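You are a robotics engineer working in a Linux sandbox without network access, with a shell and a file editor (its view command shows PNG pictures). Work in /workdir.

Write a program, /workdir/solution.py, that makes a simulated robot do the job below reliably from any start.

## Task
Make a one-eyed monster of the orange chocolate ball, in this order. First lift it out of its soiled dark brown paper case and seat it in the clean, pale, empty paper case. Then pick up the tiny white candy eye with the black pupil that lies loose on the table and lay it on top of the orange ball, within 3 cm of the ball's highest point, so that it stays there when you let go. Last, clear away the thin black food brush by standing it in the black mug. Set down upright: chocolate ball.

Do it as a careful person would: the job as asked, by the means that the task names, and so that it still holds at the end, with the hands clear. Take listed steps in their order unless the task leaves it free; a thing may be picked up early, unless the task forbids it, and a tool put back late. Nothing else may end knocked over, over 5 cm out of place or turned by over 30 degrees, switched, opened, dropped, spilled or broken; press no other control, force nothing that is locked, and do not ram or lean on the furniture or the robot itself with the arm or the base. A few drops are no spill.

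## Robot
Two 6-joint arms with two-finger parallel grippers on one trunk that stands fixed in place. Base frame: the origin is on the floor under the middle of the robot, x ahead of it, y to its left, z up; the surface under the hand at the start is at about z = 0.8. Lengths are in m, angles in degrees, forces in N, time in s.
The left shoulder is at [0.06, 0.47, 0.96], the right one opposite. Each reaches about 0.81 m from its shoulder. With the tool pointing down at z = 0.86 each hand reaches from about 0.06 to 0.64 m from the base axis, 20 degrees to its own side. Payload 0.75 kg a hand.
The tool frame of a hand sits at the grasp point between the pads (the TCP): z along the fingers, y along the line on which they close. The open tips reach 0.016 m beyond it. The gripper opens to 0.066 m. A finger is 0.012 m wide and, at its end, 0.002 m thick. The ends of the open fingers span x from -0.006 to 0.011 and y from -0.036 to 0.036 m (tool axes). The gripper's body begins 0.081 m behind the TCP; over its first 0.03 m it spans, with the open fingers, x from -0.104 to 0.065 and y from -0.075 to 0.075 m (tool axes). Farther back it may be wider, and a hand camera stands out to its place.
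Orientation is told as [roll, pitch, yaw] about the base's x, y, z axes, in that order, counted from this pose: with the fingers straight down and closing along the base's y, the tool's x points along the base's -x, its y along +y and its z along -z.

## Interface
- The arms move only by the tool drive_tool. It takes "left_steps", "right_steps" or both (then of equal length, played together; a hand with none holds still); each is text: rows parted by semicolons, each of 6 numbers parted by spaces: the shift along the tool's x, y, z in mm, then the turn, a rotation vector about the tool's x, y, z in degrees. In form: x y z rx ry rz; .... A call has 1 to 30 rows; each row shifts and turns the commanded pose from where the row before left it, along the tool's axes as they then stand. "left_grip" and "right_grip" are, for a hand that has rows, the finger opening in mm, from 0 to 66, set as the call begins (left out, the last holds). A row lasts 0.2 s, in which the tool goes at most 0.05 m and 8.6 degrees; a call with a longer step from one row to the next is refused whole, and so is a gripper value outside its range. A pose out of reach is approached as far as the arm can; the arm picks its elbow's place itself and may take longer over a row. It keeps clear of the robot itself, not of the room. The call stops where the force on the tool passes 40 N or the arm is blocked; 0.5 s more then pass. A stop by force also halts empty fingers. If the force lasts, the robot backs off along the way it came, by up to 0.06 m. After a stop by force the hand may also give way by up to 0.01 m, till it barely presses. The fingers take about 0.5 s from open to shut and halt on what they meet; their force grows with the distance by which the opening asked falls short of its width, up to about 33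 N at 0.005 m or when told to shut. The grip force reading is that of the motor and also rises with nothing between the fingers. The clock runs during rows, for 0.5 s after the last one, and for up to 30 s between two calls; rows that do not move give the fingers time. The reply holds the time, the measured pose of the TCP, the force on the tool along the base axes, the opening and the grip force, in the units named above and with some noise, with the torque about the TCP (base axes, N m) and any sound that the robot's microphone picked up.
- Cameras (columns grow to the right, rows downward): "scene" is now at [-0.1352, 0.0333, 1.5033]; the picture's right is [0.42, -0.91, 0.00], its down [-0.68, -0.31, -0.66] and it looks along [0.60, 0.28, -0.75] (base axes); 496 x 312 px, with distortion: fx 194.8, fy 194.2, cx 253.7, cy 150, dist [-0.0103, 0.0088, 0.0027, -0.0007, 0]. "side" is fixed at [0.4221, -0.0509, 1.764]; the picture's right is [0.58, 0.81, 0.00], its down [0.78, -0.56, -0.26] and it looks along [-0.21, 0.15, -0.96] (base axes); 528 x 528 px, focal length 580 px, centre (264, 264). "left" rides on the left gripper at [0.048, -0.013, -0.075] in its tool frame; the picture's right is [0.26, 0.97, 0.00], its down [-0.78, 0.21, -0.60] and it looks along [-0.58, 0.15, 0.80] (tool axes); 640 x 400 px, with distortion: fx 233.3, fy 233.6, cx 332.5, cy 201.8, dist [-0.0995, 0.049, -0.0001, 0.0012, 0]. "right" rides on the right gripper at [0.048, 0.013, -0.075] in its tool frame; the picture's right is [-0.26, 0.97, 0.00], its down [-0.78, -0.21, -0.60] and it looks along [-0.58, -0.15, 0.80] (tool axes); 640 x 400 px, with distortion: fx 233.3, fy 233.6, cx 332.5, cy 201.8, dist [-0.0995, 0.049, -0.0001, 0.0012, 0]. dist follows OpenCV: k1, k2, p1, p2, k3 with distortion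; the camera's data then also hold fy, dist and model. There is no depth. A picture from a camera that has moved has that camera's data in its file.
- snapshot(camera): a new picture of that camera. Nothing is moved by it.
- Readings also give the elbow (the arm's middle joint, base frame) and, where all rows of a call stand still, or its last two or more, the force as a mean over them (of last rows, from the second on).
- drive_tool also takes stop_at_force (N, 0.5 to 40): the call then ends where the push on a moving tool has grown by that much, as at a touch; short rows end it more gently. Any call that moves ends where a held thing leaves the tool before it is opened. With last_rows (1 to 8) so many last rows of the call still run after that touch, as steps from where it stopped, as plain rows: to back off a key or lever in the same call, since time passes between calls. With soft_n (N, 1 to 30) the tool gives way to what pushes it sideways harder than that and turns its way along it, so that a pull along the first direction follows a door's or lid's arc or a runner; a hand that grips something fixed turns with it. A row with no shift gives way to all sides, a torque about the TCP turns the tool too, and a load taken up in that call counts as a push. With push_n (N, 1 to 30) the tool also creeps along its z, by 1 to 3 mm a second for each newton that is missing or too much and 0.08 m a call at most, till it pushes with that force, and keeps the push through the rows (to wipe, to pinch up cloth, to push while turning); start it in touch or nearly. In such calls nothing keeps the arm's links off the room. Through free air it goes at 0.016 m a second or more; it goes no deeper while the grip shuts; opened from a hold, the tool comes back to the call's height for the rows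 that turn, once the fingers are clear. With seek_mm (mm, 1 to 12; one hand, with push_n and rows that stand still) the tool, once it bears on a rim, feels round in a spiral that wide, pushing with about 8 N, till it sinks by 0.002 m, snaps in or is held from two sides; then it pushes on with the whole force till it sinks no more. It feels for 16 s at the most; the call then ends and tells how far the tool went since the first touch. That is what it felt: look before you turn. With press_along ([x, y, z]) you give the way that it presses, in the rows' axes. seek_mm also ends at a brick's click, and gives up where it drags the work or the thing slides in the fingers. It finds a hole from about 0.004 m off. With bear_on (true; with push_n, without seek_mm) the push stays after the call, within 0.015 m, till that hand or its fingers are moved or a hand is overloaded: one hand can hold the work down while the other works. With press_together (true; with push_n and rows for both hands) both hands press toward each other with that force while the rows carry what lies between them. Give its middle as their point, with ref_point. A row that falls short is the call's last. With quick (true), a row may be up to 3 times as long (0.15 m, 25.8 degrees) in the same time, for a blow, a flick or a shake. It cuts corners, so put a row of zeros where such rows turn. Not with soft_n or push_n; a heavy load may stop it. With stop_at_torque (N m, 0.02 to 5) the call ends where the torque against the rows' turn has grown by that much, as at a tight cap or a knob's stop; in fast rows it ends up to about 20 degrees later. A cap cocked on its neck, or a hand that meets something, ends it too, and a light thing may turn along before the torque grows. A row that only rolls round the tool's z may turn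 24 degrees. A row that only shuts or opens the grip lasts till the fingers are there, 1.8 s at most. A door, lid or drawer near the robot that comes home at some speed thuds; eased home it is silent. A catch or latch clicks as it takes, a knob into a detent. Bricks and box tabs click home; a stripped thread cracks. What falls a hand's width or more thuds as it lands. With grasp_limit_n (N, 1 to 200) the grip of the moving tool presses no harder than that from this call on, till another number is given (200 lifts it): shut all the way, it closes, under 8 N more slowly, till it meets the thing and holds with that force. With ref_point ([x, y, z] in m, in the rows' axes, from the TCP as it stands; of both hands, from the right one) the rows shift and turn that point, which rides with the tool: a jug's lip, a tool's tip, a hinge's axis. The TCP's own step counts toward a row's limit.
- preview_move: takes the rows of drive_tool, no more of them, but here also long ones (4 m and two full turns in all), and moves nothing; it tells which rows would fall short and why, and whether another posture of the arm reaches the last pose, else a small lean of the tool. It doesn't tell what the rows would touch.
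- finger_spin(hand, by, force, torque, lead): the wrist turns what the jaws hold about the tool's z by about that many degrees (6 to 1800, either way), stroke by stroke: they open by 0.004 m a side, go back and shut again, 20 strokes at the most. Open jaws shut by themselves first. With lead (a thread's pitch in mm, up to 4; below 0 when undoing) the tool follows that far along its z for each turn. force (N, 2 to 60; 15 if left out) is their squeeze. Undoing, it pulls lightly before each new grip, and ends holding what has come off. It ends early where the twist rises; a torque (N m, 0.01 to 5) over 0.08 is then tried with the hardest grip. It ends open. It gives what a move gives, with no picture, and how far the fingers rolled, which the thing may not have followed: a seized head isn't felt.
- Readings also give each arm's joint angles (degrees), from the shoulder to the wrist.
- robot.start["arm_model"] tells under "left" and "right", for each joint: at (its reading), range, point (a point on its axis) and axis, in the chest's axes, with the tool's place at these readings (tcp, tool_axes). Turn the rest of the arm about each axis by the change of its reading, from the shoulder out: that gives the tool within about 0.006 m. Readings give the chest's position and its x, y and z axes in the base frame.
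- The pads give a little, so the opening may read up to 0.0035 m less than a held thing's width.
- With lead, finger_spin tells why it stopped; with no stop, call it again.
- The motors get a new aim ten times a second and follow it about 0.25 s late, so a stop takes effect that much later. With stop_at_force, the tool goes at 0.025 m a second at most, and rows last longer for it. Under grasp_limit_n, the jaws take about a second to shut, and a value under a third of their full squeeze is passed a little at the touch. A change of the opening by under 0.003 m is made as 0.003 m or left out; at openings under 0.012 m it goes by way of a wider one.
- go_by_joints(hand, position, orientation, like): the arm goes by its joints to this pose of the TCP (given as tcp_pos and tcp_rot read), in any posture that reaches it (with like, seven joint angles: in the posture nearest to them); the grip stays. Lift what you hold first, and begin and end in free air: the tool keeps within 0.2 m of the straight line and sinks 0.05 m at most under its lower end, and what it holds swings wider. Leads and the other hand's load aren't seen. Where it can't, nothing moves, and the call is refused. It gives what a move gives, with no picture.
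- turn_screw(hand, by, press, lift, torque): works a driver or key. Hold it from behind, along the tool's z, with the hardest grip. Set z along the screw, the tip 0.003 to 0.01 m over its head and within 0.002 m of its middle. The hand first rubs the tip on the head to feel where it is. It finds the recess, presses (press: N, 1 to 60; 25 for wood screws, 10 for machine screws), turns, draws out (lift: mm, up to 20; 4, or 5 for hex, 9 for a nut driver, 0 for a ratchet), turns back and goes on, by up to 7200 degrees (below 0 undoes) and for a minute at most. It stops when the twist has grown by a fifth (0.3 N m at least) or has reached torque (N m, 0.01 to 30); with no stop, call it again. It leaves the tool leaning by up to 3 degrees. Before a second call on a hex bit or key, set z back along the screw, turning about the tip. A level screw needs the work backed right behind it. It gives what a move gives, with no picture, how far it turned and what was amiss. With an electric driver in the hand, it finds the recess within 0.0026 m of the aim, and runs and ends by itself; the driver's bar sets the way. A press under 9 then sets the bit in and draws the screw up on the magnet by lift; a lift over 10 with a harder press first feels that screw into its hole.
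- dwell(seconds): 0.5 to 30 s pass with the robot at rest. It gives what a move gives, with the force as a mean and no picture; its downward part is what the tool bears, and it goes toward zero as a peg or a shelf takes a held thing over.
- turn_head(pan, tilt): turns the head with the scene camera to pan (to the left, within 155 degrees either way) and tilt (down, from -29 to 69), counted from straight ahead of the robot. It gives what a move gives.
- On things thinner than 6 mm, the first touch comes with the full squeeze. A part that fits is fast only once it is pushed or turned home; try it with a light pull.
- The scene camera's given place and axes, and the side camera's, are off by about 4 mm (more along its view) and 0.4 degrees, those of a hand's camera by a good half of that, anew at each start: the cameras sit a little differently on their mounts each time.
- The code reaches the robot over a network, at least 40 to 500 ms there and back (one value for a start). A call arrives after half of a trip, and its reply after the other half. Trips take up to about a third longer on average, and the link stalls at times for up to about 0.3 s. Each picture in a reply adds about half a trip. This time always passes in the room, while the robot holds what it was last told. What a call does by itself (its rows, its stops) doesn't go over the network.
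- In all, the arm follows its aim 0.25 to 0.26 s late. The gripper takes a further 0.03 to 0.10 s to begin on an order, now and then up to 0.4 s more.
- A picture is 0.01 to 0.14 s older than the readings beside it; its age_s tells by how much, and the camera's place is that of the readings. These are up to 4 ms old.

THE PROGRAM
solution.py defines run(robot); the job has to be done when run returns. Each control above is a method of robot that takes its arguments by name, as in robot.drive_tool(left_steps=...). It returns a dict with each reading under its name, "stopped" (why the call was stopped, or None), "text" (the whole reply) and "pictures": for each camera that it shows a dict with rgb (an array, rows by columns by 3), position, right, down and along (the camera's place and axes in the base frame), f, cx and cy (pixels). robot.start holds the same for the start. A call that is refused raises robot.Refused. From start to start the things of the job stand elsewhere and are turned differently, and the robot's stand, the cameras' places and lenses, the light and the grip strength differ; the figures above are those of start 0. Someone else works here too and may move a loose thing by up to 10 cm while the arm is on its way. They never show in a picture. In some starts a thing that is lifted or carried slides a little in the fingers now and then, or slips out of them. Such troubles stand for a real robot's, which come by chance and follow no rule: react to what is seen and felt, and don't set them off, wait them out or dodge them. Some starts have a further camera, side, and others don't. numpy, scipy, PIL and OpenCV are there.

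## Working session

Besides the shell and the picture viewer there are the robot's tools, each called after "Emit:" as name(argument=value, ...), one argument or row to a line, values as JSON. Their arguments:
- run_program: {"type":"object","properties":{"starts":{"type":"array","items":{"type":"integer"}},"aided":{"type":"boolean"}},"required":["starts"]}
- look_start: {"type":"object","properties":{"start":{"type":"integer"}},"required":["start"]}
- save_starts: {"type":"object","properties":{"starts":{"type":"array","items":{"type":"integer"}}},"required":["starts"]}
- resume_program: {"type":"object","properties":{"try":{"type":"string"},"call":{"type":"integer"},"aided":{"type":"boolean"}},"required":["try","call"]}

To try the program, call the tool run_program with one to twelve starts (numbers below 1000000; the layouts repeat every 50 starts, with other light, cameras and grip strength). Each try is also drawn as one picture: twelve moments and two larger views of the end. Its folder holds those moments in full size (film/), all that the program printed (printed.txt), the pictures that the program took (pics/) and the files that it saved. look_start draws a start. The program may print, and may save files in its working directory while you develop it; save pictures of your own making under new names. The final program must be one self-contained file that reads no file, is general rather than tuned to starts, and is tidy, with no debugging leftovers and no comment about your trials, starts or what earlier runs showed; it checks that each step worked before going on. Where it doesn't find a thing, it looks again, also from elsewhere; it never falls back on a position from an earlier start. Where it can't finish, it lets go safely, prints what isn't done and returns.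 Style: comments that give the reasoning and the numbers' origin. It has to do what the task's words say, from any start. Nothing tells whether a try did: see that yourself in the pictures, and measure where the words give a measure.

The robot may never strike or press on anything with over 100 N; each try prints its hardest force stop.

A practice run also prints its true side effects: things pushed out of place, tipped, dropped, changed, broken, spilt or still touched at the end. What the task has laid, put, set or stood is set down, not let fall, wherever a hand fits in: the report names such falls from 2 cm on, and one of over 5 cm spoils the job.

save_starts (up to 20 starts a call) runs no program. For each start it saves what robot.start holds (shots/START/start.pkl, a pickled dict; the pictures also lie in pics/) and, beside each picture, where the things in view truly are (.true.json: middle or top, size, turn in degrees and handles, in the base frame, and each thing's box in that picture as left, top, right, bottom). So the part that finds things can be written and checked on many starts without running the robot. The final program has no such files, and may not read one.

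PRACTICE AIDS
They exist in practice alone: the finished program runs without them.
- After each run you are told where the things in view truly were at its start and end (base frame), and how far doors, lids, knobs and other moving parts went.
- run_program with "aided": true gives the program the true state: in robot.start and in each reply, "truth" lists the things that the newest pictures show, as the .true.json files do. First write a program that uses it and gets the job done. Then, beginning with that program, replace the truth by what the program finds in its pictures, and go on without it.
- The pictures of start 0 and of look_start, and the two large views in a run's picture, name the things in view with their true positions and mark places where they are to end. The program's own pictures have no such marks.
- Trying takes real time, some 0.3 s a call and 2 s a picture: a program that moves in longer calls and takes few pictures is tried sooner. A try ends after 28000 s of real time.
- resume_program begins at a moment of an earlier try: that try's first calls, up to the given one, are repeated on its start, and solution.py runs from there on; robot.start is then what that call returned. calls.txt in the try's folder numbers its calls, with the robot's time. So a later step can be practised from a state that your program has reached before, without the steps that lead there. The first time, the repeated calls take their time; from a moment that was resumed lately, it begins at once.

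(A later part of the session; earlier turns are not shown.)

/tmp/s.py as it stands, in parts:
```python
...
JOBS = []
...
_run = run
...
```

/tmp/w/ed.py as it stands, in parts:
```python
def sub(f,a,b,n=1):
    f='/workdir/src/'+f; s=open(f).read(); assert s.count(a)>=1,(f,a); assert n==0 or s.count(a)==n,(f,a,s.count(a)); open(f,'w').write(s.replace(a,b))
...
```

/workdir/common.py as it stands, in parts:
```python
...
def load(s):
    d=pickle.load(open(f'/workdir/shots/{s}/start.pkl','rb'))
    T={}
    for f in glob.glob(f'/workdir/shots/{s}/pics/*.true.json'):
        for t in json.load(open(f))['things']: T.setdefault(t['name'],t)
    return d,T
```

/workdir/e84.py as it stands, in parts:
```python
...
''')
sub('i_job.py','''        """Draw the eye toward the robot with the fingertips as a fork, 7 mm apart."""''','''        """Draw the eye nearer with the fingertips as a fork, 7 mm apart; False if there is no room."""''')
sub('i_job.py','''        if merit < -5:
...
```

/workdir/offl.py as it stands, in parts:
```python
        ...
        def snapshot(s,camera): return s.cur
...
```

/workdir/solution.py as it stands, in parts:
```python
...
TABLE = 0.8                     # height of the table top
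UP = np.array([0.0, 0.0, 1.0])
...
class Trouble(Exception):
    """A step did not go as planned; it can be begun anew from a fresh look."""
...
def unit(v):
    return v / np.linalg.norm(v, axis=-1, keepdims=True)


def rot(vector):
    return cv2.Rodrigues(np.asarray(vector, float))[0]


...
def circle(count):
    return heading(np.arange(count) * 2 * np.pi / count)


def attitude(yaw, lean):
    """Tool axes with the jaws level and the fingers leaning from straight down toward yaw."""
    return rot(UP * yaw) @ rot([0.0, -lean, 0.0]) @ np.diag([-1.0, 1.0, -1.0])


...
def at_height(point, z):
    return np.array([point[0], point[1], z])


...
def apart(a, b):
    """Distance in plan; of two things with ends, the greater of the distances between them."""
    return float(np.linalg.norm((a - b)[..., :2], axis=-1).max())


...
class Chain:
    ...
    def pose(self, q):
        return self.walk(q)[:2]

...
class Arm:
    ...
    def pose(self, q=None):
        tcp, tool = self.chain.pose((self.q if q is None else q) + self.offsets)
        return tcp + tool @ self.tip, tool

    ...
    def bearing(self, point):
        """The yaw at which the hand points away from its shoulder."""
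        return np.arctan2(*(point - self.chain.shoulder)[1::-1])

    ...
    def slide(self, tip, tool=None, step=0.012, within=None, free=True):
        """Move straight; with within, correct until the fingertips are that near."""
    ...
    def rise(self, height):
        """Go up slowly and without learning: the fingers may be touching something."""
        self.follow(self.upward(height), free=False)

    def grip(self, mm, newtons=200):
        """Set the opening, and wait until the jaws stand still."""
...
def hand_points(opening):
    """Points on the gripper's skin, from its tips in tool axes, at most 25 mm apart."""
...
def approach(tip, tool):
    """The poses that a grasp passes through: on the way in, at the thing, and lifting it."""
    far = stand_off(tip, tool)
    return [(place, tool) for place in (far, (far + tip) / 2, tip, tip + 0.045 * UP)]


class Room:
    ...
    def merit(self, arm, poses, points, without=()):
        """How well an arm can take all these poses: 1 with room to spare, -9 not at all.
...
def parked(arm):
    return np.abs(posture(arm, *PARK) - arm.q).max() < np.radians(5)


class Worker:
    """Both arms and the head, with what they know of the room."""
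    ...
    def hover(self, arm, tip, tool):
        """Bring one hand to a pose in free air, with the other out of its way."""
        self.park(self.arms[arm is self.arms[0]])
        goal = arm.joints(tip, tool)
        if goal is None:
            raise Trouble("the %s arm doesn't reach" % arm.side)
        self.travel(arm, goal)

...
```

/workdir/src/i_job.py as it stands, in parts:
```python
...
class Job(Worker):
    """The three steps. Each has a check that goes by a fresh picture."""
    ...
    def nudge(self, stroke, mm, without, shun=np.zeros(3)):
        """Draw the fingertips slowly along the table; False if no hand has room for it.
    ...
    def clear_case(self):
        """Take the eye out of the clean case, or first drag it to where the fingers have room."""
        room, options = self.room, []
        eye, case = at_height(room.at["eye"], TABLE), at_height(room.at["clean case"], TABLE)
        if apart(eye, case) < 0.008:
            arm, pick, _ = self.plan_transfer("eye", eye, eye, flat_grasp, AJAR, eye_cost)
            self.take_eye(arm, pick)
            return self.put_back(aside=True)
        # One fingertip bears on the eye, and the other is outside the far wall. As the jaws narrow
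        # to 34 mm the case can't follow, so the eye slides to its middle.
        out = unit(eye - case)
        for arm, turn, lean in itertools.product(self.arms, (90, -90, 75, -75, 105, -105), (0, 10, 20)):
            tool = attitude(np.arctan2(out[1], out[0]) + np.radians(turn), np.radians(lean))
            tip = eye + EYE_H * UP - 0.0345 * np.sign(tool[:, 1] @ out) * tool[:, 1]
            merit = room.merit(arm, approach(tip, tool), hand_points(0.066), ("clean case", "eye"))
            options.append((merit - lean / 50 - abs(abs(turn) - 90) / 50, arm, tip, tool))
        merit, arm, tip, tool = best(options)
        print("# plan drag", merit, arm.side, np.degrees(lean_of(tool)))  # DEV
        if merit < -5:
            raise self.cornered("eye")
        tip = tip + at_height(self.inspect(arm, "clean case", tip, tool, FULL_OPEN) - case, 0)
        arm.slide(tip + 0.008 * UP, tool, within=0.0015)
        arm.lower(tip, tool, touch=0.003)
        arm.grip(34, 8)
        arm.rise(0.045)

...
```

```bash
cd /workdir && cp -r src /tmp/src_e84 && cat > e85.py <<'EOF'
from ed import *
sub('i_job.py','''        # One fingertip bears on the eye, and the other is outside the far wall. As the jaws narrow
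        # to 34 mm the case can't follow, so the eye slides to its middle.
        out = unit(eye - case)
''','''        out = unit(eye - case)
        if apart(eye, case) > 0.019:
            # It leans on the wall, where a finger on it would tip the case over. A fingertip that
            # goes down the far wall tilts the case by 40 degrees, and lets the eye fall flat.
            stroke = case - 0.026 * out + np.outer([0.02, 0.006], UP)
            if self.nudge(lambda _: stroke, 0, ("clean case", "eye"), out):
                return
        # One fingertip bears on the eye, and the other is outside the far wall. As the jaws narrow
        # to 34 mm the case can't follow, so the eye slides to its middle.
''')
EOF
python e85.py && cat > x9.py <<'EOF'


# test hook: the first carry lets the eye fall between ball and case
_carry = Job.carry_low
def _drop(self, arm, tip, tool):
    if self.__dict__.setdefault('drops', 0):
        return _carry(self, arm, tip, tool)
    self.drops += 1
    rng = np.random.default_rng(int(abs(tip[0] * 1e6)))
    way = unit(at_height(arm.pose()[0] - tip, 0)) @ rot(UP * rng.uniform(-1.2, 1.2))
    self.hover(arm, tip + 0.032 * way + 0.004 * UP, tool)
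    arm.slide(tip + 0.031 * way - 0.013 * UP, tool, step=0.004, within=0.0015)
    arm.grip(16); arm.rise(0.02); arm.grip(0)
    raise Trouble('TEST drop')
Job.carry_low = _drop
def _say(self, text):
    truth = {t['name']: t for t in self.robot.snapshot(camera=self.arms[parked(self.arms[0])].side).get('truth', [])}
    e, c = truth.get('candy eye'), truth.get('paper case')
    if c:
        d = 1000 * (np.array(e['centre']) - c['centre']) if e else None
        print('TEST', text, 'case tilt', c['tilt'], 'eye', e and (round(np.hypot(*d[:2]), 1), round(np.degrees(np.arctan2(d[1], d[0]))), round(1000 * e['centre'][2] - 800, 1), e['tilt']))
_scan = Worker.scan
def _short(self, hint):
    if 'eye' in self.room.lost and not self.room.fished and self.__dict__.get('drops'):
        return itertools.islice(_scan(self, hint), 2)
    return _scan(self, hint)
Worker.scan = _short
Job.look_under = lambda self, name, hint: ()
_clear = Job.clear_case
def _clear2(self):
    _say(self, 'seen %.1f' % (1000 * apart(self.room.at['eye'], self.room.at['clean case'])))
    return _clear(self)
Job.clear_case = _clear2
Job.stow_brush = lambda self: None
Job.brush_is_in_mug = lambda self: True
EOF
./build.sh src/z_dev.py x9.py && python -c "import ast;ast.parse(open('solution.py').read());print('ok')"
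```

```text
ok
```

```bash
cd /workdir && sed -i 's/self.arms\[parked(self.arms\[0\])\]/self.arms[int(parked(self.arms[0]))]/' x9.py && ./build.sh src/z_dev.py x9.py && grep -c 'int(parked' solution.py && python - <<'EOF'
import pickle
s,l=pickle.load(open('/workdir/runs/058_start157/log.pkl','rb'))
for n,k,r in l[::-1]:
    if n=='snapshot' and any(t['name']=='candy eye' for t in r.get('truth',[])):
        print([t for t in r['truth'] if t['name'] in('candy eye','paper case')]); break
EOF
```

```text
1
[{'name': 'paper case', 'centre': [0.395, 0.032, 0.814], 'size': [0.079, 0.079, 0.029], 'yaw': -3.0, 'tilt': 0, 'foot_top_z': [0.8, 0.829]}, {'name': 'candy eye', 'centre': [0.395, 0.028, 0.867], 'size': [0.011, 0.01, 0.004], 'yaw': 121.0, 'tilt': 8, 'foot_top_z': [0.864, 0.87]}]
```

Emit:
run_program(
  starts=[201,202,203,204,205,206],
  aided=true,
)

```text
start 201: the program ran to its end; ended at 390 s after 195 calls; force stops 0; side effects: none; picture: runs/060_start201/film.png
truly, at the start (base frame, m): chocolate bomb middle [0.48, -0.09, 0.833], turned -90.0 degrees; paper case middle [0.458, 0.07, 0.814], turned -174.0 degrees; candy eye middle [0.445, -0.008, 0.802], turned -169.0 degrees; food brush middle [0.322, 0.027, 0.803], turned -125.0 degrees; mug middle [0.464, 0.215, 0.847], turned 43.0 degrees; soiled paper case middle [0.48, -0.09, 0.814], turned -90.0 degrees
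truly, at the end (base frame, m): chocolate bomb middle [0.455, 0.07, 0.833], turned -79.0 degrees; paper case middle [0.457, 0.07, 0.814], turned -174.0 degrees; candy eye middle [0.456, 0.072, 0.867], turned 138.0 degrees; food brush middle [0.322, 0.027, 0.803], turned -125.0 degrees; mug middle [0.464, 0.215, 0.847], turned 43.0 degrees; round piping nozzle middle [0.572, -0.394, 0.814], turned -4.0 degrees; round-tip piping bag middle [0.569, -0.488, 0.82]; soiled paper case middle [0.48, -0.09, 0.814], turned -90.0 degrees; candle remote middle [0.63, 0.57, 0.807], turned -90.0 degrees; grass piping nozzle middle [0.651, -0.394, 0.814], turned -177.0 degrees; right table drawer middle [0.521, -0.27, 0.683], slid to 0.0 (shut 0.0, open 0.36)
truly, parts that move: right table drawer slides from 0 (shut) to 360 (open) mm: 0 at the start, 0 to 0 on the way, 0 at the end; left table drawer slides from 0 (shut) to 360 (open) mm: 0 at the start, 0 to 0 on the way, 0 at the end; remote off button slides from 0 (shut) to 2 (open) mm: -0 at the start, -0 to -0 on the way, -0 at the end; remote on button slides from 0 (shut) to 2 (open) mm: -0 at the start, -0 to -0 on the way, -0 at the end; string lights switch slides from -12 (shut) to 0 (open) mm: -0 at the start, -0 to -0 on the way, -0 at the end
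 88 Trouble: TEST drop
146 Trouble: the eye isn't where it was
194 All done.

start 202: the program ran to its end; ended at 387 s after 178 calls; force stops 0; side effects: none; picture: runs/060_start202/film.png
truly, at the start (base frame, m): chocolate bomb middle [0.48, -0.09, 0.833], turned -90.0 degrees; paper case middle [0.472, 0.062, 0.814], turned 48.0 degrees; candy eye middle [0.359, -0.075, 0.802], turned 108.0 degrees; food brush middle [0.388, 0.076, 0.803], turned -91.0 degrees; mug middle [0.443, 0.227, 0.847], turned -153.0 degrees; soiled paper case middle [0.48, -0.09, 0.814], turned -90.0 degrees
truly, at the end (base frame, m): chocolate bomb middle [0.487, 0.071, 0.833], turned -74.0 degrees; paper case middle [0.484, 0.072, 0.814], turned 45.0 degrees; candy eye middle [0.487, 0.071, 0.867], turned 145.0 degrees; food brush middle [0.388, 0.076, 0.803], turned -91.0 degrees; mug middle [0.366, 0.197, 0.847], turned -153.0 degrees; round piping nozzle middle [0.572, -0.394, 0.814], turned -4.0 degrees; round-tip piping bag middle [0.569, -0.488, 0.82]; soiled paper case middle [0.497, -0.103, 0.814], turned -96.0 degrees; candle remote middle [0.63, 0.57, 0.807], turned -90.0 degrees; grass piping nozzle middle [0.651, -0.394, 0.814], turned -177.0 degrees; left table drawer middle [0.521, 0.37, 0.683], slid to 0.0 (shut 0.0, open 0.36); right table drawer middle [0.521, -0.27, 0.683], slid to 0.0 (shut 0.0, open 0.36)
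truly, parts that move: right table drawer slides from 0 (shut) to 360 (open) mm: 0 at the start, 0 to 0 on the way, 0 at the end; left table drawer slides from 0 (shut) to 360 (open) mm: 0 at the start, 0 to 0 on the way, 0 at the end; remote off button slides from 0 (shut) to 2 (open) mm: -0 at the start, -0 to -0 on the way, -0 at the end; remote on button slides from 0 (shut) to 2 (open) mm: -0 at the start, -0 to -0 on the way, -0 at the end; string lights switch slides from -12 (shut) to 0 (open) mm: -0 at the start, -0 to -0 on the way, -0 at the end
 66 Trouble: the mug isn't where it was
 93 Trouble: the left arm was stopped: stopped in row 7 (left hand): the held thing left the tool; the commanded pose is now the measured one
130 Trouble: the eye may have stood on its edge
137 Trouble: the ball has moved
177 All done.

start 203: the program ran to its end; ended at 491 s after 255 calls; force stops 0; side effects: none; picture: runs/060_start203/film.png
truly, at the start (base frame, m): chocolate bomb middle [0.43, -0.09, 0.833], turned -90.0 degrees; paper case middle [0.397, 0.07, 0.814], turned 30.0 degrees; candy eye middle [0.249, -0.105, 0.802], turned -56.0 degrees; food brush middle [0.318, 0.017, 0.803], turned -85.0 degrees; mug middle [0.38, 0.238, 0.847], turned -156.0 degrees; soiled paper case middle [0.43, -0.09, 0.814], turned -90.0 degrees; skeleton hand ornament middle [0.648, 0.218, 0.821], turned -90.0 degrees; chocolate bomb with eyes middle [0.661, 0.053, 0.833], turned -90.0 degrees
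truly, at the end (base frame, m): chocolate bomb middle [0.384, 0.087, 0.833], turned -80.0 degrees; paper case middle [0.383, 0.088, 0.814], turned 36.0 degrees; candy eye middle [0.385, 0.088, 0.867], turned -30.0 degrees; food brush middle [0.318, 0.017, 0.803], turned -85.0 degrees; mug middle [0.38, 0.238, 0.847], turned -156.0 degrees; round piping nozzle middle [0.522, -0.394, 0.814], turned -4.0 degrees; round-tip piping bag middle [0.519, -0.488, 0.82]; soiled paper case middle [0.43, -0.09, 0.814], turned -90.0 degrees; candle remote middle [0.58, 0.57, 0.807], turned -90.0 degrees; grass piping nozzle middle [0.601, -0.394, 0.814], turned -177.0 degrees; grass-tip piping bag middle [0.602, -0.488, 0.821]; left table drawer middle [0.471, 0.37, 0.683], slid to 0.0 (shut 0.0, open 0.36); right table drawer middle [0.471, -0.27, 0.683], slid to 0.0 (shut 0.0, open 0.36); sponge middle [0.545, 0.72, 0.816]
truly, parts that move: right table drawer slides from 0 (shut) to 360 (open) mm: 0 at the start, 0 to 0 on the way, 0 at the end; left table drawer slides from 0 (shut) to 360 (open) mm: 0 at the start, 0 to 0 on the way, 0 at the end; remote off button slides from 0 (shut) to 2 (open) mm: -0 at the start, -0 to -0 on the way, -0 at the end; remote on button slides from 0 (shut) to 2 (open) mm: -0 at the start, -0 to -0 on the way, -0 at the end; string lights switch slides from -12 (shut) to 0 (open) mm: -0 at the start, -0 to -0 on the way, -0 at the end
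 92 Trouble: TEST drop
108 Giving up: the eye is nowhere to be seen
254 All done.

start 204: the program ran to its end; ended at 374 s after 180 calls; force stops 0; side effects: none; picture: runs/060_start204/film.png
truly, at the start (base frame, m): chocolate bomb middle [0.48, -0.09, 0.833], turned -90.0 degrees; paper case middle [0.449, 0.045, 0.814], turned -71.0 degrees; food brush middle [0.33, 0.2, 0.803], turned -142.0 degrees; mug middle [0.468, 0.299, 0.847], turned 113.0 degrees; soiled paper case middle [0.48, -0.09, 0.814], turned -90.0 degrees
truly, at the end (base frame, m): chocolate bomb middle [0.443, 0.087, 0.833], turned -82.0 degrees; paper case middle [0.443, 0.084, 0.814], turned -73.0 degrees; candy eye middle [0.442, 0.089, 0.867], turned -38.0 degrees; food brush middle [0.33, 0.2, 0.803], turned -142.0 degrees; mug middle [0.468, 0.299, 0.847], turned 113.0 degrees; round piping nozzle middle [0.572, -0.394, 0.814], turned -4.0 degrees; round-tip piping bag middle [0.569, -0.488, 0.82]; soiled paper case middle [0.48, -0.09, 0.814], turned -90.0 degrees; grass piping nozzle middle [0.651, -0.394, 0.814], turned -177.0 degrees; candle remote middle [0.63, 0.57, 0.807], turned -90.0 degrees; grass-tip piping bag middle [0.652, -0.488, 0.821]; right table drawer middle [0.521, -0.27, 0.683], slid to 0.0 (shut 0.0, open 0.36); left table drawer middle [0.521, 0.37, 0.683], slid to 0.0 (shut 0.0, open 0.36)
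truly, parts that move: right table drawer slides from 0 (shut) to 360 (open) mm: 0 at the start, 0 to 0 on the way, 0 at the end; left table drawer slides from 0 (shut) to 360 (open) mm: 0 at the start, 0 to 0 on the way, 0 at the end; remote off button slides from 0 (shut) to 2 (open) mm: -0 at the start, -0 to -0 on the way, -0 at the end; remote on button slides from 0 (shut) to 2 (open) mm: -0 at the start, -0 to -0 on the way, -0 at the end; string lights switch slides from -12 (shut) to 0 (open) mm: -0 at the start, -0 to -0 on the way, -0 at the end
 88 Trouble: the eye isn't where it was
118 Trouble: TEST drop
142 Trouble: the ball has moved
179 All done.

start 205: the program ran to its end; ended at 606 s after 308 calls; force stops 0; side effects: none; picture: runs/060_start205/film.png
truly, at the start (base frame, m): chocolate bomb middle [0.43, -0.09, 0.833], turned -90.0 degrees; paper case middle [0.424, 0.089, 0.814], turned -113.0 degrees; candy eye middle [0.278, -0.086, 0.802], turned -160.0 degrees; food brush middle [0.281, 0.181, 0.803], turned -78.0 degrees; mug middle [0.421, 0.244, 0.847], turned 59.0 degrees; soiled paper case middle [0.43, -0.09, 0.814], turned -90.0 degrees
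truly, at the end (base frame, m): chocolate bomb middle [0.436, 0.096, 0.833], turned -106.0 degrees; paper case middle [0.437, 0.095, 0.814], turned -107.0 degrees; candy eye middle [0.433, 0.1, 0.867], turned -92.0 degrees; food brush middle [0.281, 0.181, 0.803], turned -78.0 degrees; mug middle [0.421, 0.244, 0.847], turned 59.0 degrees; round piping nozzle middle [0.522, -0.394, 0.814], turned -4.0 degrees; round-tip piping bag middle [0.519, -0.488, 0.82]; soiled paper case middle [0.43, -0.09, 0.814], turned -90.0 degrees; grass piping nozzle middle [0.601, -0.394, 0.814], turned -177.0 degrees; candle remote middle [0.58, 0.57, 0.807], turned -90.0 degrees; grass-tip piping bag middle [0.602, -0.488, 0.821]; right table drawer middle [0.471, -0.27, 0.683], slid to 0.0 (shut 0.0, open 0.36); left table drawer middle [0.471, 0.37, 0.683], slid to 0.0 (shut 0.0, open 0.36); sponge middle [0.545, 0.72, 0.816]
truly, parts that move: right table drawer slides from 0 (shut) to 360 (open) mm: 0 at the start, 0 to 0 on the way, 0 at the end; left table drawer slides from 0 (shut) to 360 (open) mm: 0 at the start, 0 to 0 on the way, 0 at the end; remote off button slides from 0 (shut) to 2 (open) mm: -0 at the start, -0 to -0 on the way, -0 at the end; remote on button slides from 0 (shut) to 2 (open) mm: -0 at the start, -0 to -0 on the way, -0 at the end; string lights switch slides from -12 (shut) to 0 (open) mm: -0 at the start, -0 to -0 on the way, -0 at the end
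 89 Trouble: TEST drop
 99 Giving up: the eye is nowhere to be seen
134 TEST seen 19.5 case tilt 0 eye (np.float64(18.4), -139, 3.0, 180)
144 TEST seen 18.4 case tilt 0 eye (np.float64(19.2), -141, 3.0, 180)
145 Trouble: neither hand can take the eye to its place
153 TEST seen 19.5 case tilt 0 eye (np.float64(19.2), -141, 3.0, 180)
165 TEST seen 18.4 case tilt 0 eye (np.float64(19.8), -139, 3.0, 180)
166 Trouble: neither hand can take the eye to its place
172 TEST seen 18.4 case tilt 0 eye (np.float64(19.8), -139, 3.0, 180)
193 TEST seen 6.0 case tilt 0 eye (np.float64(6.1), 171, 3.0, 180)
307 All done.

start 206: the program ran to its end; ended at 898 s after 392 calls; force stops 0; side effects: spare case was pushed out of place; picture: runs/060_start206/film.png
truly, at the start (base frame, m): chocolate bomb middle [0.48, -0.04, 0.833], turned -90.0 degrees; paper case middle [0.448, 0.076, 0.814], turned -179.0 degrees; candy eye middle [0.316, 0.109, 0.802], turned 76.0 degrees; food brush middle [0.354, 0.205, 0.803], turned -91.0 degrees; mug middle [0.478, 0.257, 0.847], turned -74.0 degrees; soiled paper case middle [0.48, -0.04, 0.814], turned -90.0 degrees
truly, at the end (base frame, m): chocolate bomb middle [0.456, 0.134, 0.833], turned -81.0 degrees; paper case middle [0.456, 0.132, 0.814], turned -179.0 degrees; candy eye middle [0.449, 0.11, 0.806], turned 148.0 degrees; food brush middle [0.354, 0.205, 0.803], turned -91.0 degrees; mug middle [0.478, 0.257, 0.847], turned -74.0 degrees; round piping nozzle middle [0.572, -0.344, 0.814], turned -4.0 degrees; round-tip piping bag middle [0.569, -0.438, 0.82]; grass piping nozzle middle [0.651, -0.344, 0.814], turned -177.0 degrees; grass-tip piping bag middle [0.652, -0.438, 0.821]; soiled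 paper case middle [0.48, -0.04, 0.814], turned -90.0 degrees; left table drawer middle [0.521, 0.42, 0.683], slid to 0.0 (shut 0.0, open 0.36)
truly, parts that move: left table drawer slides from 0 (shut) to 360 (open) mm: 0 at the start, 0 to 0 on the way, 0 at the end; right table drawer slides from 0 (shut) to 360 (open) mm: 0 at the start, 0 to 0 on the way, 0 at the end; remote off button slides from 0 (shut) to 2 (open) mm: -0 at the start, -0 to -0 on the way, -0 at the end; remote on button slides from 0 (shut) to 2 (open) mm: -0 at the start, -0 to -0 on the way, -0 at the end; string lights switch slides from -12 (shut) to 0 (open) mm: -0 at the start, -0 to -0 on the way, -0 at the end
 83 Trouble: the eye isn't where it was
116 Trouble: TEST drop
134 Giving up: the eye is nowhere to be seen
178 TEST seen 22.4 case tilt 0 eye (np.float64(22.8), -105, 6.0, 66)
189 TEST seen 22.3 case tilt 0 eye (np.float64(22.6), -103, 6.0, 63)
199 TEST seen 22.4 case tilt 0 eye (np.float64(22.6), -103, 6.0, 63)
215 TEST seen 22.8 case tilt 0 eye (np.float64(23.5), -102, 6.0, 63)
276 Trouble: the eye isn't where it was
388 Giving up: the eye is nowhere to be seen
391 Not done: laying the eye on the ball; standing the brush in the mug
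```

```bash
cd /workdir && awk '$1>=170 && $1<=245' runs/060_start206/out.txt | grep -v touch | cut -c1-170; python pw.py 4 480 060_start206:170-245; grep -n 'def finger_corners' -A22 src/*.py | cut -d- -f3- | cut -c1-130; grep -n 'TIP\|FINGER' src/b_const.py
```

```text
170 # sight ball [array([ 0.82,  0.87, -0.42]), array([ 0.82,  0.87, -0.42]), array([ 0.82,  0.87, -0.41])]
170 # seated 0.17960499680189115 [-5.8  -5.1   0.62] 0.828384245962517
172 # sight ball [array([-1.57,  1.67,  0.43]), array([-1.57,  1.67,  0.44]), array([-1.57,  1.67,  0.43])]
172 # seated 0.07515949412728326 [1.2  2.6  0.18] 0.8288172137753862
175 # sight ball [array([-0.83, -2.56, -0.9 ]), array([-0.83, -2.56, -0.9 ]), array([-0.83, -2.56, -0.9 ])]
175 # seated 0.13463943841328468 [ 8.2  -7.2   1.08] 0.8279163193649837
177 # sight clean case [array([-1.88, -2.01,  0.  ])]
177 # in case 0.3906998336315155 [ -5.69 -21.66 -24.  ]
178 TEST seen 22.4 case tilt 0 eye (np.float64(22.8), -105, 6.0, 66)
188 # sight clean case [array([1.11, 6.65, 0.  ])]
188 # in case 0.49218636751174927 [ -4.54 -21.8  -24.  ]
189 TEST seen 22.3 case tilt 0 eye (np.float64(22.6), -103, 6.0, 63)
198 # sight clean case [array([1.39, 6.96, 0.  ])]
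198 # in case 0.4192977249622345 [ -4.04 -22.   -24.  ]
199 TEST seen 22.4 case tilt 0 eye (np.float64(22.6), -103, 6.0, 63)
208 # sight clean case [array([1.68, 6.66, 0.  ])]
208 # in case 0.2510091960430145 [ -4.13 -21.65 -24.  ]
210 # sight clean case [array([ 0.18, -0.15,  0.  ])]
210 # in case 0.16890880465507507 [ -4.54 -21.52 -24.  ]
212 # sight clean case [array([ 0.31, -0.93,  0.  ])]
212 # in case 0.15477094 [  7.8  26.2 -24. ]
214 # sight clean case [array([-0.6 ,  1.02,  0.  ])]
214 # in case 0.5716810822486877 [ -5.04 -22.19 -24.  ]
215 TEST seen 22.8 case tilt 0 eye (np.float64(23.5), -102, 6.0, 63)
224 # sight clean case [array([0.42, 6.29, 0.  ])]
224 # in case 0.16543189 [ 21.4 -17.  -24. ]
226 # sight clean case [array([ 0.27, -0.44,  0.  ])]
228 # sight clean case [array([ 0.72, -0.8 ,  0.  ])]
230 # sight clean case [array([0.58, 1.65, 0.  ])]
230 # plan ball left 10.0 0.8952802448803352 10 0
233 # sight clean case [array([-1.52, -1.08,  0.  ])]
234 # sight mug [array([ 0., -1.,  0.])]
234 # mug contrast 0.8243846049383919
236 # sight ball [array([ 2.19, -0.03,  1.08]), array([ 2.2 , -0.03,  1.08]), array([ 2.19, -0.03,  1.08])]
237 # sight mug []
237 # mug contrast 0.9985187856391251
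241 # sight ball [array([-1.25,  0.58,  1.83]), array([-1.25,  0.58,  1.82]), array([-1.25,  0.58,  1.82])]
243 # miss [ 1.32 -0.64  1.55]
245 # grip ball 0.0619 15.4
src/d_arm.py:13:def finger_corners(opening, depths):
    """For each finger, the corners of its cross sections at these depths behind the tips."""
    return np.array([[[x, side * (opening / 2 + y), -d] for d in depths
                      for x in (TIP_HALF + FLARE_NEAR * d, -TIP_HALF - FLARE_FAR * d)
                      for y in (0.0, TIP_THICK + FLARE_OUT * d)] for side in (-1, 1)])


class Chain:
    """The arm's kinematics, from the robot's own model. Its last three axes meet in the wrist."""

    def __init__(self, model, chest):
        self.limits = np.radians(model["range"])[JOINTS]
        self.points = np.array(model["point"])[JOINTS] + chest
        self.axes = unit(np.array(model["axis"])[JOINTS])
        self.tool = rot(rotvec(np.transpose(model["tool_axes"])))
        self.tcp = np.array(model["tcp"]) + chest
        # Restate the model for all joints at zero.
        self.tcp, self.tool, self.points, self.axes = self.walk(-np.radians(model["at"])[JOINTS])
        self.shoulder = self.points[1]
        self.upper = self.points[2] - self.shoulder
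        self.fore = self.points[4] - self.points[2]
        self.wrist = self.tool.T @ (self.points[4] - self.tcp)
        self.straight = angle_about(self.axes[2], self.fore, self.upper)
31:# thick. All poses below are those of TIP, the point midway between the two edges.
32:TIP = np.array([0.0035, 0.0, 0.0165])
33:TIP_HALF = 0.0049
34:TIP_THICK = 0.0022
```

View /workdir/pics/a.png

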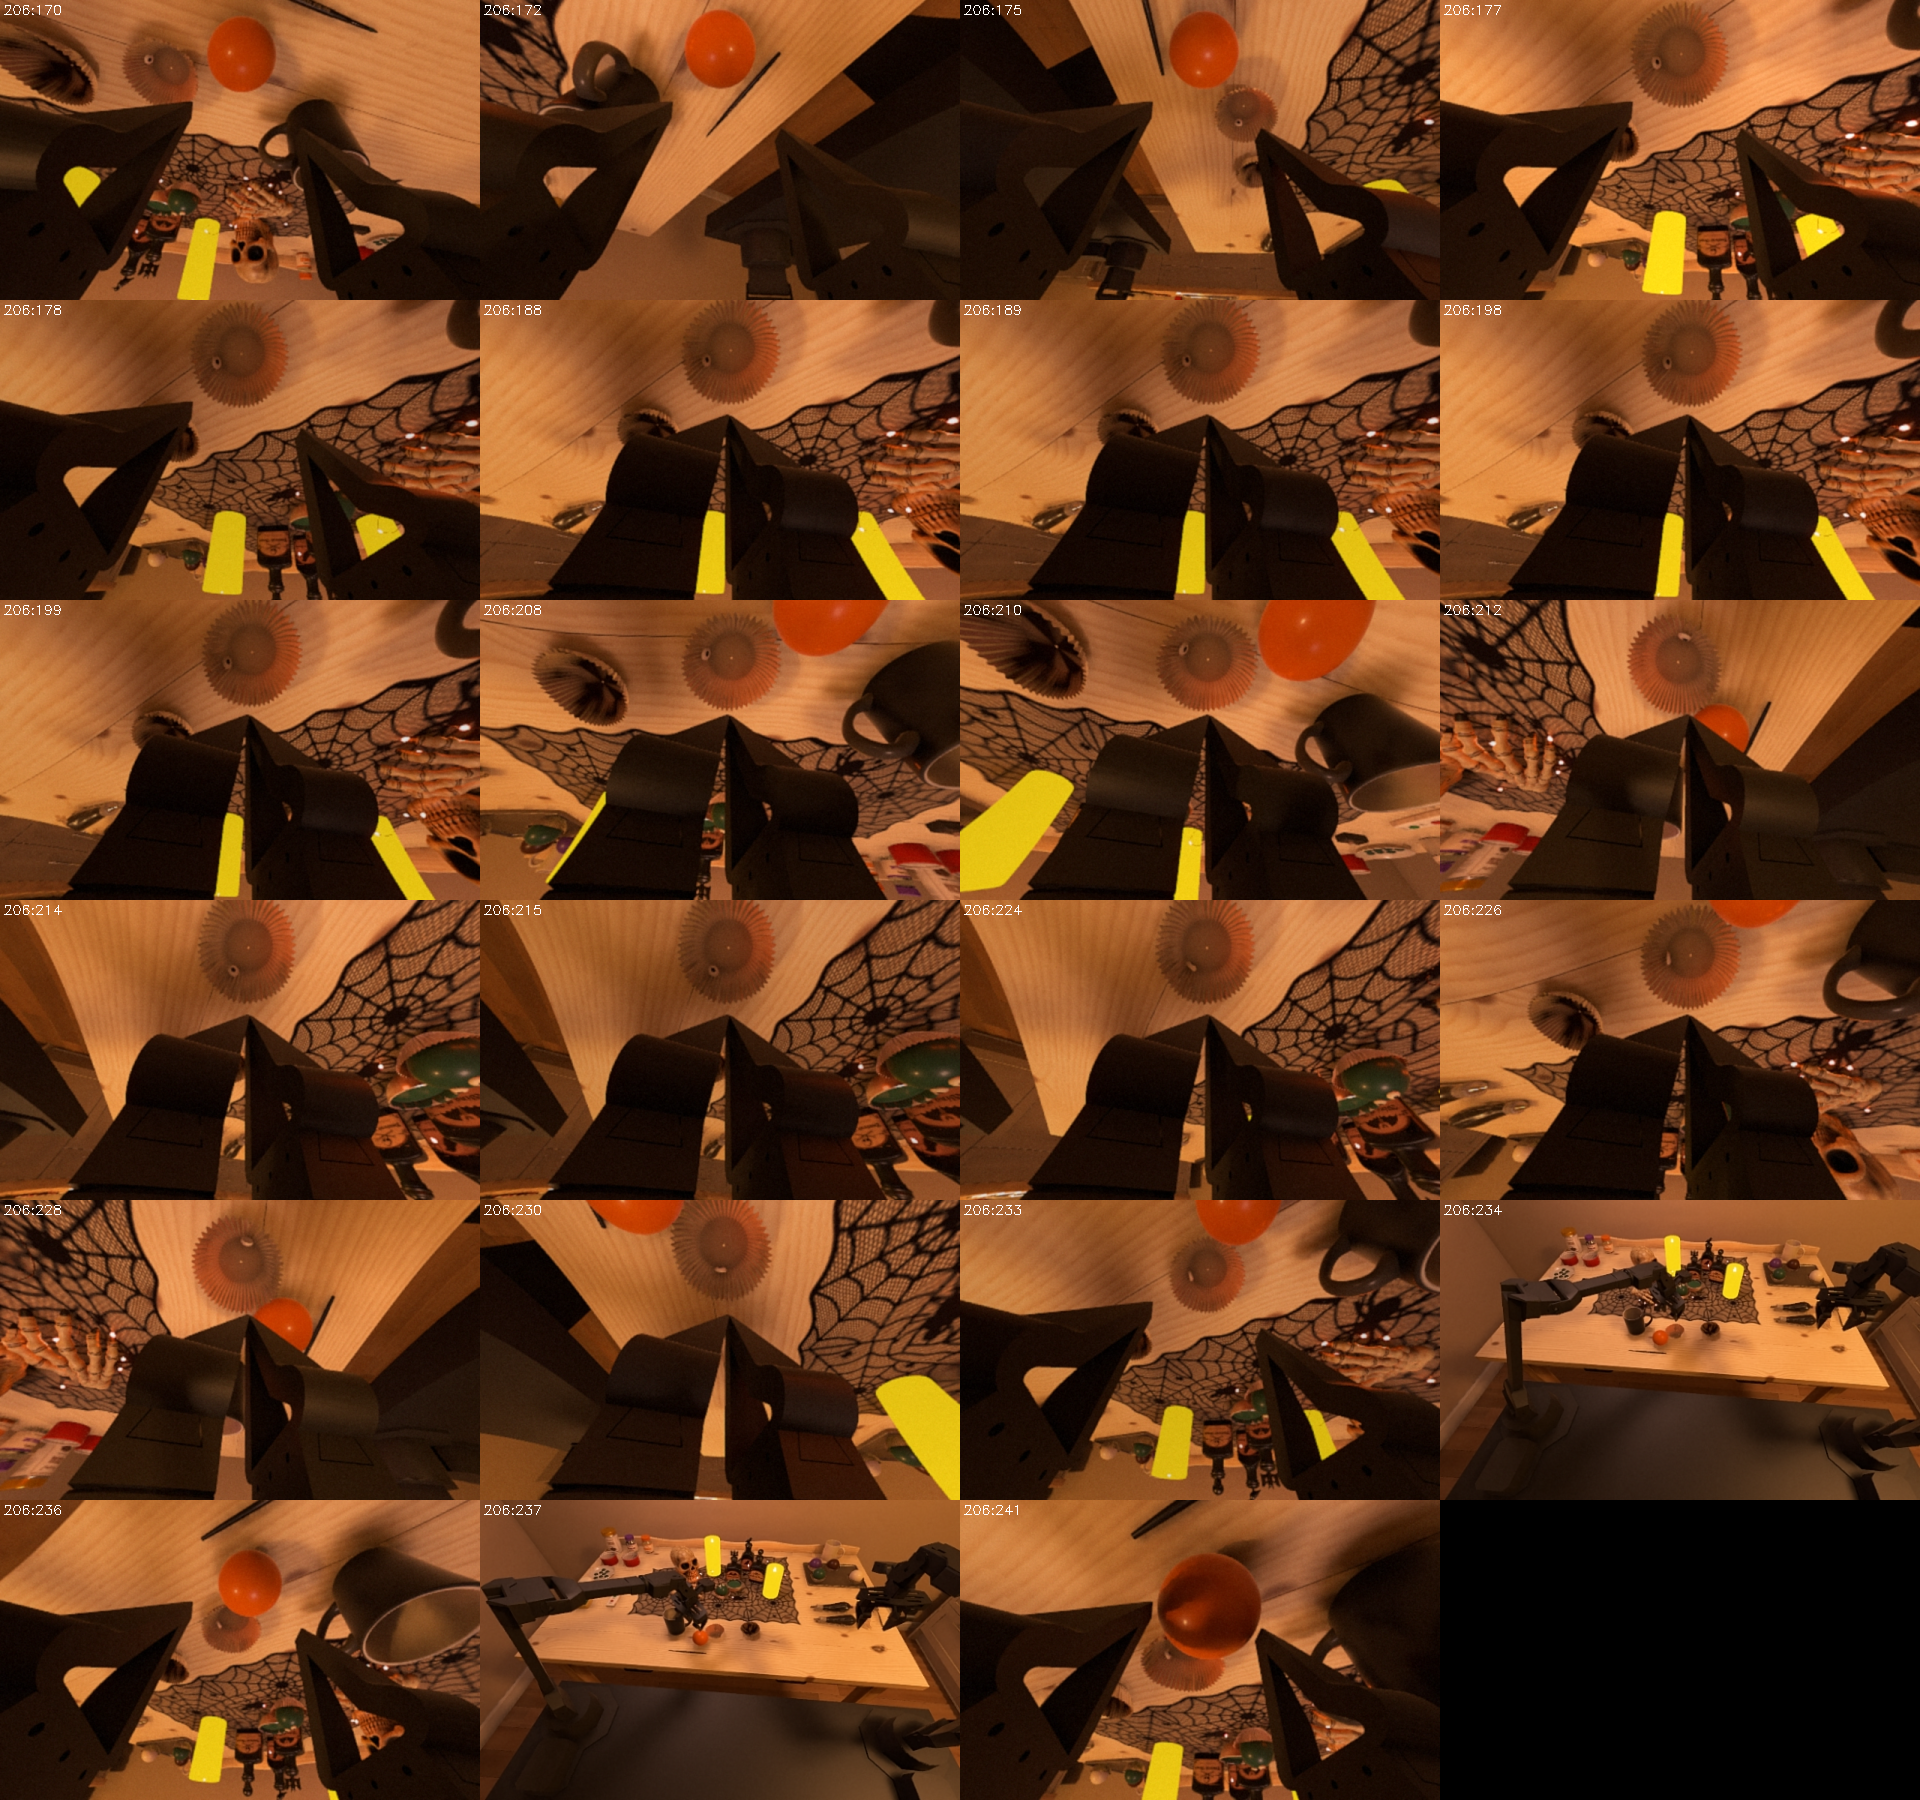

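```bash
cd /workdir && cat src/g_room.py; sed -n 1,12p src/d_arm.py; sed -n 85,148p src/d_arm.py; grep -n 'def attitude' -A8 src/b_const.py; sed -n 1,14p src/b_const.py
```

```text
# ---------------------------------------------------------------- keeping clear

def hand_points(opening):
    """Points on the gripper's skin, from its tips in tool axes, at most 25 mm apart."""
    fingers = finger_corners(opening, (0.0, 0.006, 0.013, 0.022, 0.035, 0.055, 0.08)).reshape(-1, 3)
    # The body's stated box, continued back to the wrist, and the camera that stands out from it.
    box = itertools.product(np.linspace(-0.104, 0.065, 8), np.linspace(-0.075, 0.075, 7),
                            (-0.081, -0.105, -0.13, -0.155))
    camera = itertools.product((0.048, 0.065), (-0.035, 0.0, 0.035), (-0.068,))
    return np.vstack([fingers, np.array(list(box) + list(camera)) - TIP])


def stand_off(tip, tool):
    """Where a hand waits and looks before it goes to tip: drawn back till it is above the mug."""
    return tip - tool[:, 2] * max(0.07, (SAFE_Z - tip[2]) / -tool[2, 2])


def approach(tip, tool):
    """The poses that a grasp passes through: on the way in, at the thing, and lifting it."""
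    far = stand_off(tip, tool)
    return [(place, tool) for place in (far, (far + tip) / 2, tip, tip + 0.045 * UP)]


class Room:
    """Where the things were last seen, and how near a hand comes to them."""

    # Each thing as upright posts under its noted place: their radius, and a padding all round.
    SHAPES = {"ball": (0, BALL_R), "soiled case": (CASE_R + 0.001, 0), "mug": (MUG_R, 0),
              "clean case": (CASE_R + 0.001, 0), "eye": (EYE_R, 0), "brush": (0, 0.004),
              "standing brush": (0.065, 0)}

    def __init__(self):
        self.at = {}                        # by name: a middle, or the two ends of the brush
        self.lost = {}                      # by name: where to begin the search
        self.front = ZONE[0]                # x of the table's front edge
        self.seat = None                    # the case that the ball sits in, or "table", if known
        self.foot = -UP                     # the way that the ball's foot faces, as far as is known
        self.upright = True                 # false from a fall until the ball is set upright again
        self.knots = []                     # the dark blots that the table had from the start
        self.pushed = collections.defaultdict(float)    # by name: how far the hands have shifted it
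        self.fished = False                 # whether the eye has been sought under the ball
        self.whim = 0.0                     # chance in the merits, so that a retry goes another way
        self.daring = 0.0                   # how much of the margins a plan may use up
        self.dice = np.random.default_rng(0)
        self.handle = np.ones(36, bool)     # the directions in which the mug's handle may lie

    def note(self, name, place):
        if name == "mug" and (name not in self.at or apart(place, self.at[name]) > MOVED):
            self.handle[:] = True
        self.at[name] = place
        self.lost.pop(name, None)
        if name == "mug" and "standing brush" in self.at:
            self.at["standing brush"] = place + 0.04 * UP
        if name == "ball" and self.seat in CASES:
            self.at[self.seat] = at_height(place, CASE_Z)

    def lose(self, name):
        self.lost[name] = middle_of(self.at.pop(name))
        return Trouble("the %s isn't where it was" % name)

    def on_spot(self, place):
        """The things that stand on one spot, as the ball and its case do."""
        return [name for name, spot in self.at.items() if apart(spot, place) < 0.015]

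    def posts(self, without):
        """Rows of x, y, top, radius, padding."""
        posts = [(*spot, *self.SHAPES[name]) for name, place in self.at.items() if name not in without
                 for spot in (np.linspace(*place, 24) if name == "brush" else [place])]
        if "mug" in self.at:
            posts += [(*spot[:2], TABLE + 0.066, 0, 0.02)
                      for spot in self.at["mug"] + 0.058 * circle(36)[self.handle]]
        return np.array(posts).reshape(-1, 5)

    def clearance(self, tip, tool, points, without=()):
        """The least gap between these points of a hand and the room, less what they may be off.

        That is 2 mm at the fingertips and grows by 3 degrees' worth with the distance from them.
        The last 15 mm of the fingers may come down on the table.
        """
        far = np.linalg.norm(points * [1, 0, 1], axis=1)
        x, y, z = (tip + points @ tool.T).T
        gaps = np.minimum(np.where(far > 0.015, z - TABLE, 1),
                          np.maximum(BACK_X - x, z - BACK_Z))
        posts = self.posts(without)
        if len(posts):
            aside = np.hypot(x[:, None] - posts[:, 0], y[:, None] - posts[:, 1]) - posts[:, 3]
            above = z[:, None] - posts[:, 2]
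            outside = np.hypot(np.maximum(aside, 0), np.maximum(above, 0))
            depth = np.minimum(np.maximum(aside, above), 0)
            gaps = np.minimum(gaps, (outside + depth - posts[:, 4]).min(1))
        return (gaps - 0.002 - 0.05 * far).min()

    def covers(self, place, view, names):
        """Whether a camera has a place in line with the ball or with the mouth of a case or the mug."""
        return any(apart(view.on_level(view.pixels(place), spot[2]), spot) < MUG_R
                   for name, spot in self.at.items() if name in names)

    def merit(self, arm, poses, points, without=()):
        """How well an arm can take all these poses: 1 with room to spare, -9 not at all.

        Enough to spare is 8 mm from the things and 8 degrees from the joints' limits. A straighter
        elbow costs, too: friction then reads as a large force, from about 25 degrees as that of a stop.
        """
        merit, bend = 1.0, np.radians(45)
        for tip, tool in poses:
            q = arm.joints(tip, tool)
            if q is None:
                return -9.0
            gap = self.clearance(tip, tool, points, without)
            if gap < -0.002 - self.daring:      # margins and all, the gripper is smaller than its box
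                return -9.0
            merit = min(merit, arm.leeway(q) / np.radians(8), gap / 0.008)
            bend = min(bend, q[2] - arm.chain.straight)
        strain = np.interp(np.degrees(bend), (22, 30, 45), (0.8, 0.2, 0))
        return merit - strain + self.whim * self.dice.random()

    def grasps(self, arm, place, lean, grasp, mm, without=()):
        """(merit, tool axes) for each way to turn a hand for a grasp at this lean and opening.

        grasp gives the fingertips' place for the thing's place and the tool axes.
        """
        # The camera's line of sight to the fingertips has to be free, too.
        points = np.vstack([hand_points(mm / 1000), np.linspace(0, 1, 8)[:, None] * arm.lens_place])
        without = self.on_spot(place) + list(without)
        most = 90 if self.daring else 60
        tools = {turn: attitude(arm.bearing(place) + np.radians(turn), lean)
                 for turn in range(-most, most + 1, 10)}
        return [(self.merit(arm, approach(grasp(place, tool), tool), points, without) - abs(turn) / 500, tool)
                for turn, tool in tools.items()]


# ---------------------------------------------------------------- one arm

JOINTS = [0, 1, 3, 4, 5, 6]     # the third of the seven readings is a joint that this arm lacks
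LEVERS = np.array([0.6, 0.6, 0.45, 0.2, 0.2, 0.08])     # roughly, from each joint to the tips
# A joint starts to move when its aim lies this far below or above it. The shoulder carries the
# arm, so its band shifts and widens with the wrist's reach, by SAG for each metre.
BAND = np.radians([[-0.12, 0.0, -0.8, -0.1, -0.25, -0.15], [0.12, 0.4, 0.05, 0.1, 0.2, 0.15]])
SAG = np.radians([[0, -5.5, 0, 0, 0, 0], [0, -1.35, 0, 0, 0, 0]])
# The share of a miss that goes into a band. It is small since each move also scatters by 0.2 degrees.
LEARNING = np.array([0.1, 0.25, 0.25, 0.1, 0.2, 0.1])


        self.aim = self.q.copy()
        self.mm = FULL_OPEN             # the opening last asked for
        self.view = None                # its latest picture
        self.load = np.empty((0, 3))    # points of what it holds, from the tips in tool axes
        view = View(start["pictures"][side])
        tcp, tool = self.chain.pose(self.q)
        self.lens_place = tool.T @ (view.place - tcp) - TIP     # the camera, seen from the tips
        self.lens_axes = rot(rotvec(tool.T @ view.axes))

    def take(self, reply):
        """Note a reply's readings. The TCP is read finer than the joints, so it refines them."""
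        q = np.radians(reply[self.side + "_joint angles"])[JOINTS]
        roll, pitch, yaw = np.radians(reply[self.side + "_tcp_rot"])
        tool = rot(UP * yaw) @ rot([0, pitch, 0]) @ rot([roll, 0, 0]) @ attitude(0, 0)
        tcp, rough = self.chain.pose(q)
        miss = np.r_[reply[self.side + "_tcp_pos"] - tcp, rotvec(tool @ rough.T)]
        # Weights are one over the readings' steps: 0.1 mm, 0.1 degrees.
        weight = np.repeat([1e4, 573.0], 3)
        rows = np.vstack([self.chain.jacobian(q) * weight[:, None], np.eye(6) * 573.0])
        self.q = q + np.linalg.lstsq(rows, np.r_[miss * weight, np.zeros(6)], rcond=None)[0]
        self.opening = reply[self.side + "_opening"]
        self.squeeze = reply[self.side + "_finger_force"]  # DEV

    def pose(self, q=None):
        tcp, tool = self.chain.pose((self.q if q is None else q) + self.offsets)
        return tcp + tool @ self.tip, tool

    def joints(self, tip, tool):
        """Readings at which the fingertips have this pose, or None if the arm can't take it well."""
        q = self.chain.solve(tip - tool @ self.tip, tool)
        if q is None:
            return None
        q = q - self.offsets
        return q if self.leeway(q) > 0 else None

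    def leeway(self, q):
        """How far the joints are from their stops and from a stretched elbow or a straight wrist.

        4 degrees are kept in hand at the stops for the friction bands; near the two singular
        postures small steps of the tool would take large ones of the joints.
        """
        limits = self.chain.limits
        return min((q - limits[:, 0]).min() - np.radians(4), (limits[:, 1] - q).min() - np.radians(4),
                   q[2] - self.chain.straight - np.radians(14), q[4] - np.radians(12))

    def bearing(self, point):
        """The yaw at which the hand points away from its shoulder."""
        return np.arctan2(*(point - self.chain.shoulder)[1::-1])

    # ------------------------------------------------------------ motion

    def jump(self, q):
        """Go through free air by the joints. This also tells where the aim is after a stop."""
        tcp, tool = self.chain.pose(q)
        turn = tool @ attitude(0, 0).T
        angles = [np.arctan2(turn[2, 1], turn[2, 2]), -np.arcsin(turn[2, 0]),
                  np.arctan2(turn[1, 0], turn[0, 0])]
        self.take(self.robot.go_by_joints(
            hand=self.side, position=tcp.tolist(), orientation=np.degrees(angles).tolist(),
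            like=np.degrees(np.insert(q, 2, 0.0)).tolist()))
        self.aim = q.copy()

    def send(self, aims, **options):
        """Play joint aims as rows of drive_tool, which allows 30 rows of 50 mm and 8.6 degrees."""
77:def attitude(yaw, lean):
78-    """Tool axes with the jaws level and the fingers leaning from straight down toward yaw."""
79-    return rot(UP * yaw) @ rot([0.0, -lean, 0.0]) @ np.diag([-1.0, 1.0, -1.0])
80-
81-
82-def lean_of(tool):
83-    return np.arcsin(-tool[2, 0])
84-
85-
# ---------------------------------------------------------------- sizes

TABLE = 0.8                     # height of the table top
UP = np.array([0.0, 0.0, 1.0])
BALL_R = 0.032
BALL_Z = TABLE + 0.033          # its middle, when it rests on a case's paper floor
FOOT_R = 0.012                  # of the flat foot that it stands on
FOOT_TILT = 2 * np.arctan(FOOT_R / BALL_R)      # tipped over, it rests on its side and the foot's edge
CASE_R = 0.0385                 # middle of the pleated rim
CASE_Z = TABLE + 0.029
PLEATS = 50
CASES = ("clean case", "soiled case")
EYE_H = 0.004
EYE_R = 0.0053
```

```bash
cd /workdir && cat > t94.py <<'EOF'
import pickle,sys,io,contextlib,importlib.util,time
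import numpy as np
def load(run,upto):
    spec=importlib.util.spec_from_file_location('s','/workdir/runs/%s/solution.py'%run); m=importlib.util.module_from_spec(spec); spec.loader.exec_module(m)
    start,log=pickle.load(open('/workdir/runs/%s/log.pkl'%run,'rb')); k=[0]
    class Stop(BaseException): pass
    class R:
        class Refused(Exception): pass
        def __getattr__(s,name):
            def call(**kw):
                if k[0]>=upto: raise Stop
                assert log[k[0]][0]==name; k[0]+=1; return log[k[0]-1][2]
            return call
    R.start=start
    try:
        with contextlib.redirect_stdout(io.StringIO()): m._run(R())
    except Stop: pass
    return m,m.JOBS[0]
if __name__=='__main__':
    for run,n in (('060_start206',177),('060_start205',133)):
        m,job=load(run,n); globals().update({k:v for k,v in vars(m).items() if not k.startswith('__')})
        room=job.room; print({k:np.round(v,3).tolist() for k,v in room.at.items()})
        case=at_height(room.at['clean case'],TABLE); t=time.time(); res=[]
        for arm,turn,side,lean in itertools.product(job.arms,range(-90,91,15),(1,-1),(0,20,40)):
            level=attitude(arm.bearing(case)+np.radians(turn),np.radians(lean)); across=side*level[:,1]; axis=np.cross(UP,across)
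            pick=rot(-np.radians(28)*axis)@level; tip=case-0.034*across+0.02*UP
            first=room.merit(arm,approach(tip,pick),hand_points(0.024),['clean case','eye'])
            if first<-5: continue
            sp=[(room.merit(arm,[(at_height(tip+sh,TABLE+0.08),rot(np.radians(a)*axis)@pick) for a in (0,55,110)],hand_points(0),['clean case','eye']),k) for k,sh in enumerate([np.zeros(3),*0.08*circle(8)])]
            ok=[(round(a,1),k) for a,k in sp if a>-5]
            if ok: print(arm.side,turn,side,lean,round(first,2),ok)
        print(time.time()-t)
EOF
timeout 560 python t94.py | cut -c1-200
```

```text
{'mug': [0.476, 0.268, 0.895], 'soiled case': [0.482, -0.044, 0.829], 'clean case': [0.452, 0.074, 0.829], 'brush': [[0.361, 0.276, 0.803], [0.357, 0.123, 0.803]], 'ball': [0.409, 0.152, 0.828], 'eye'
0.5222136974334717
{'mug': [0.417, 0.231, 0.895], 'soiled case': [0.433, -0.088, 0.829], 'clean case': [0.428, 0.09, 0.829], 'brush': [[0.27, 0.256, 0.803], [0.301, 0.106, 0.803]], 'ball': [0.506, 0.139, 0.833], 'eye': 
right 0 -1 40 1.0 [(np.float64(0.1), 4)]
right 15 1 40 -0.2 [(np.float64(-0.2), 0), (np.float64(-0.3), 4), (np.float64(0.4), 5), (np.float64(0.4), 6), (np.float64(0.3), 7)]
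left 45 1 40 0.96 [(np.float64(0.3), 5), (np.float64(0.2), 6)]
0.6756036281585693
```

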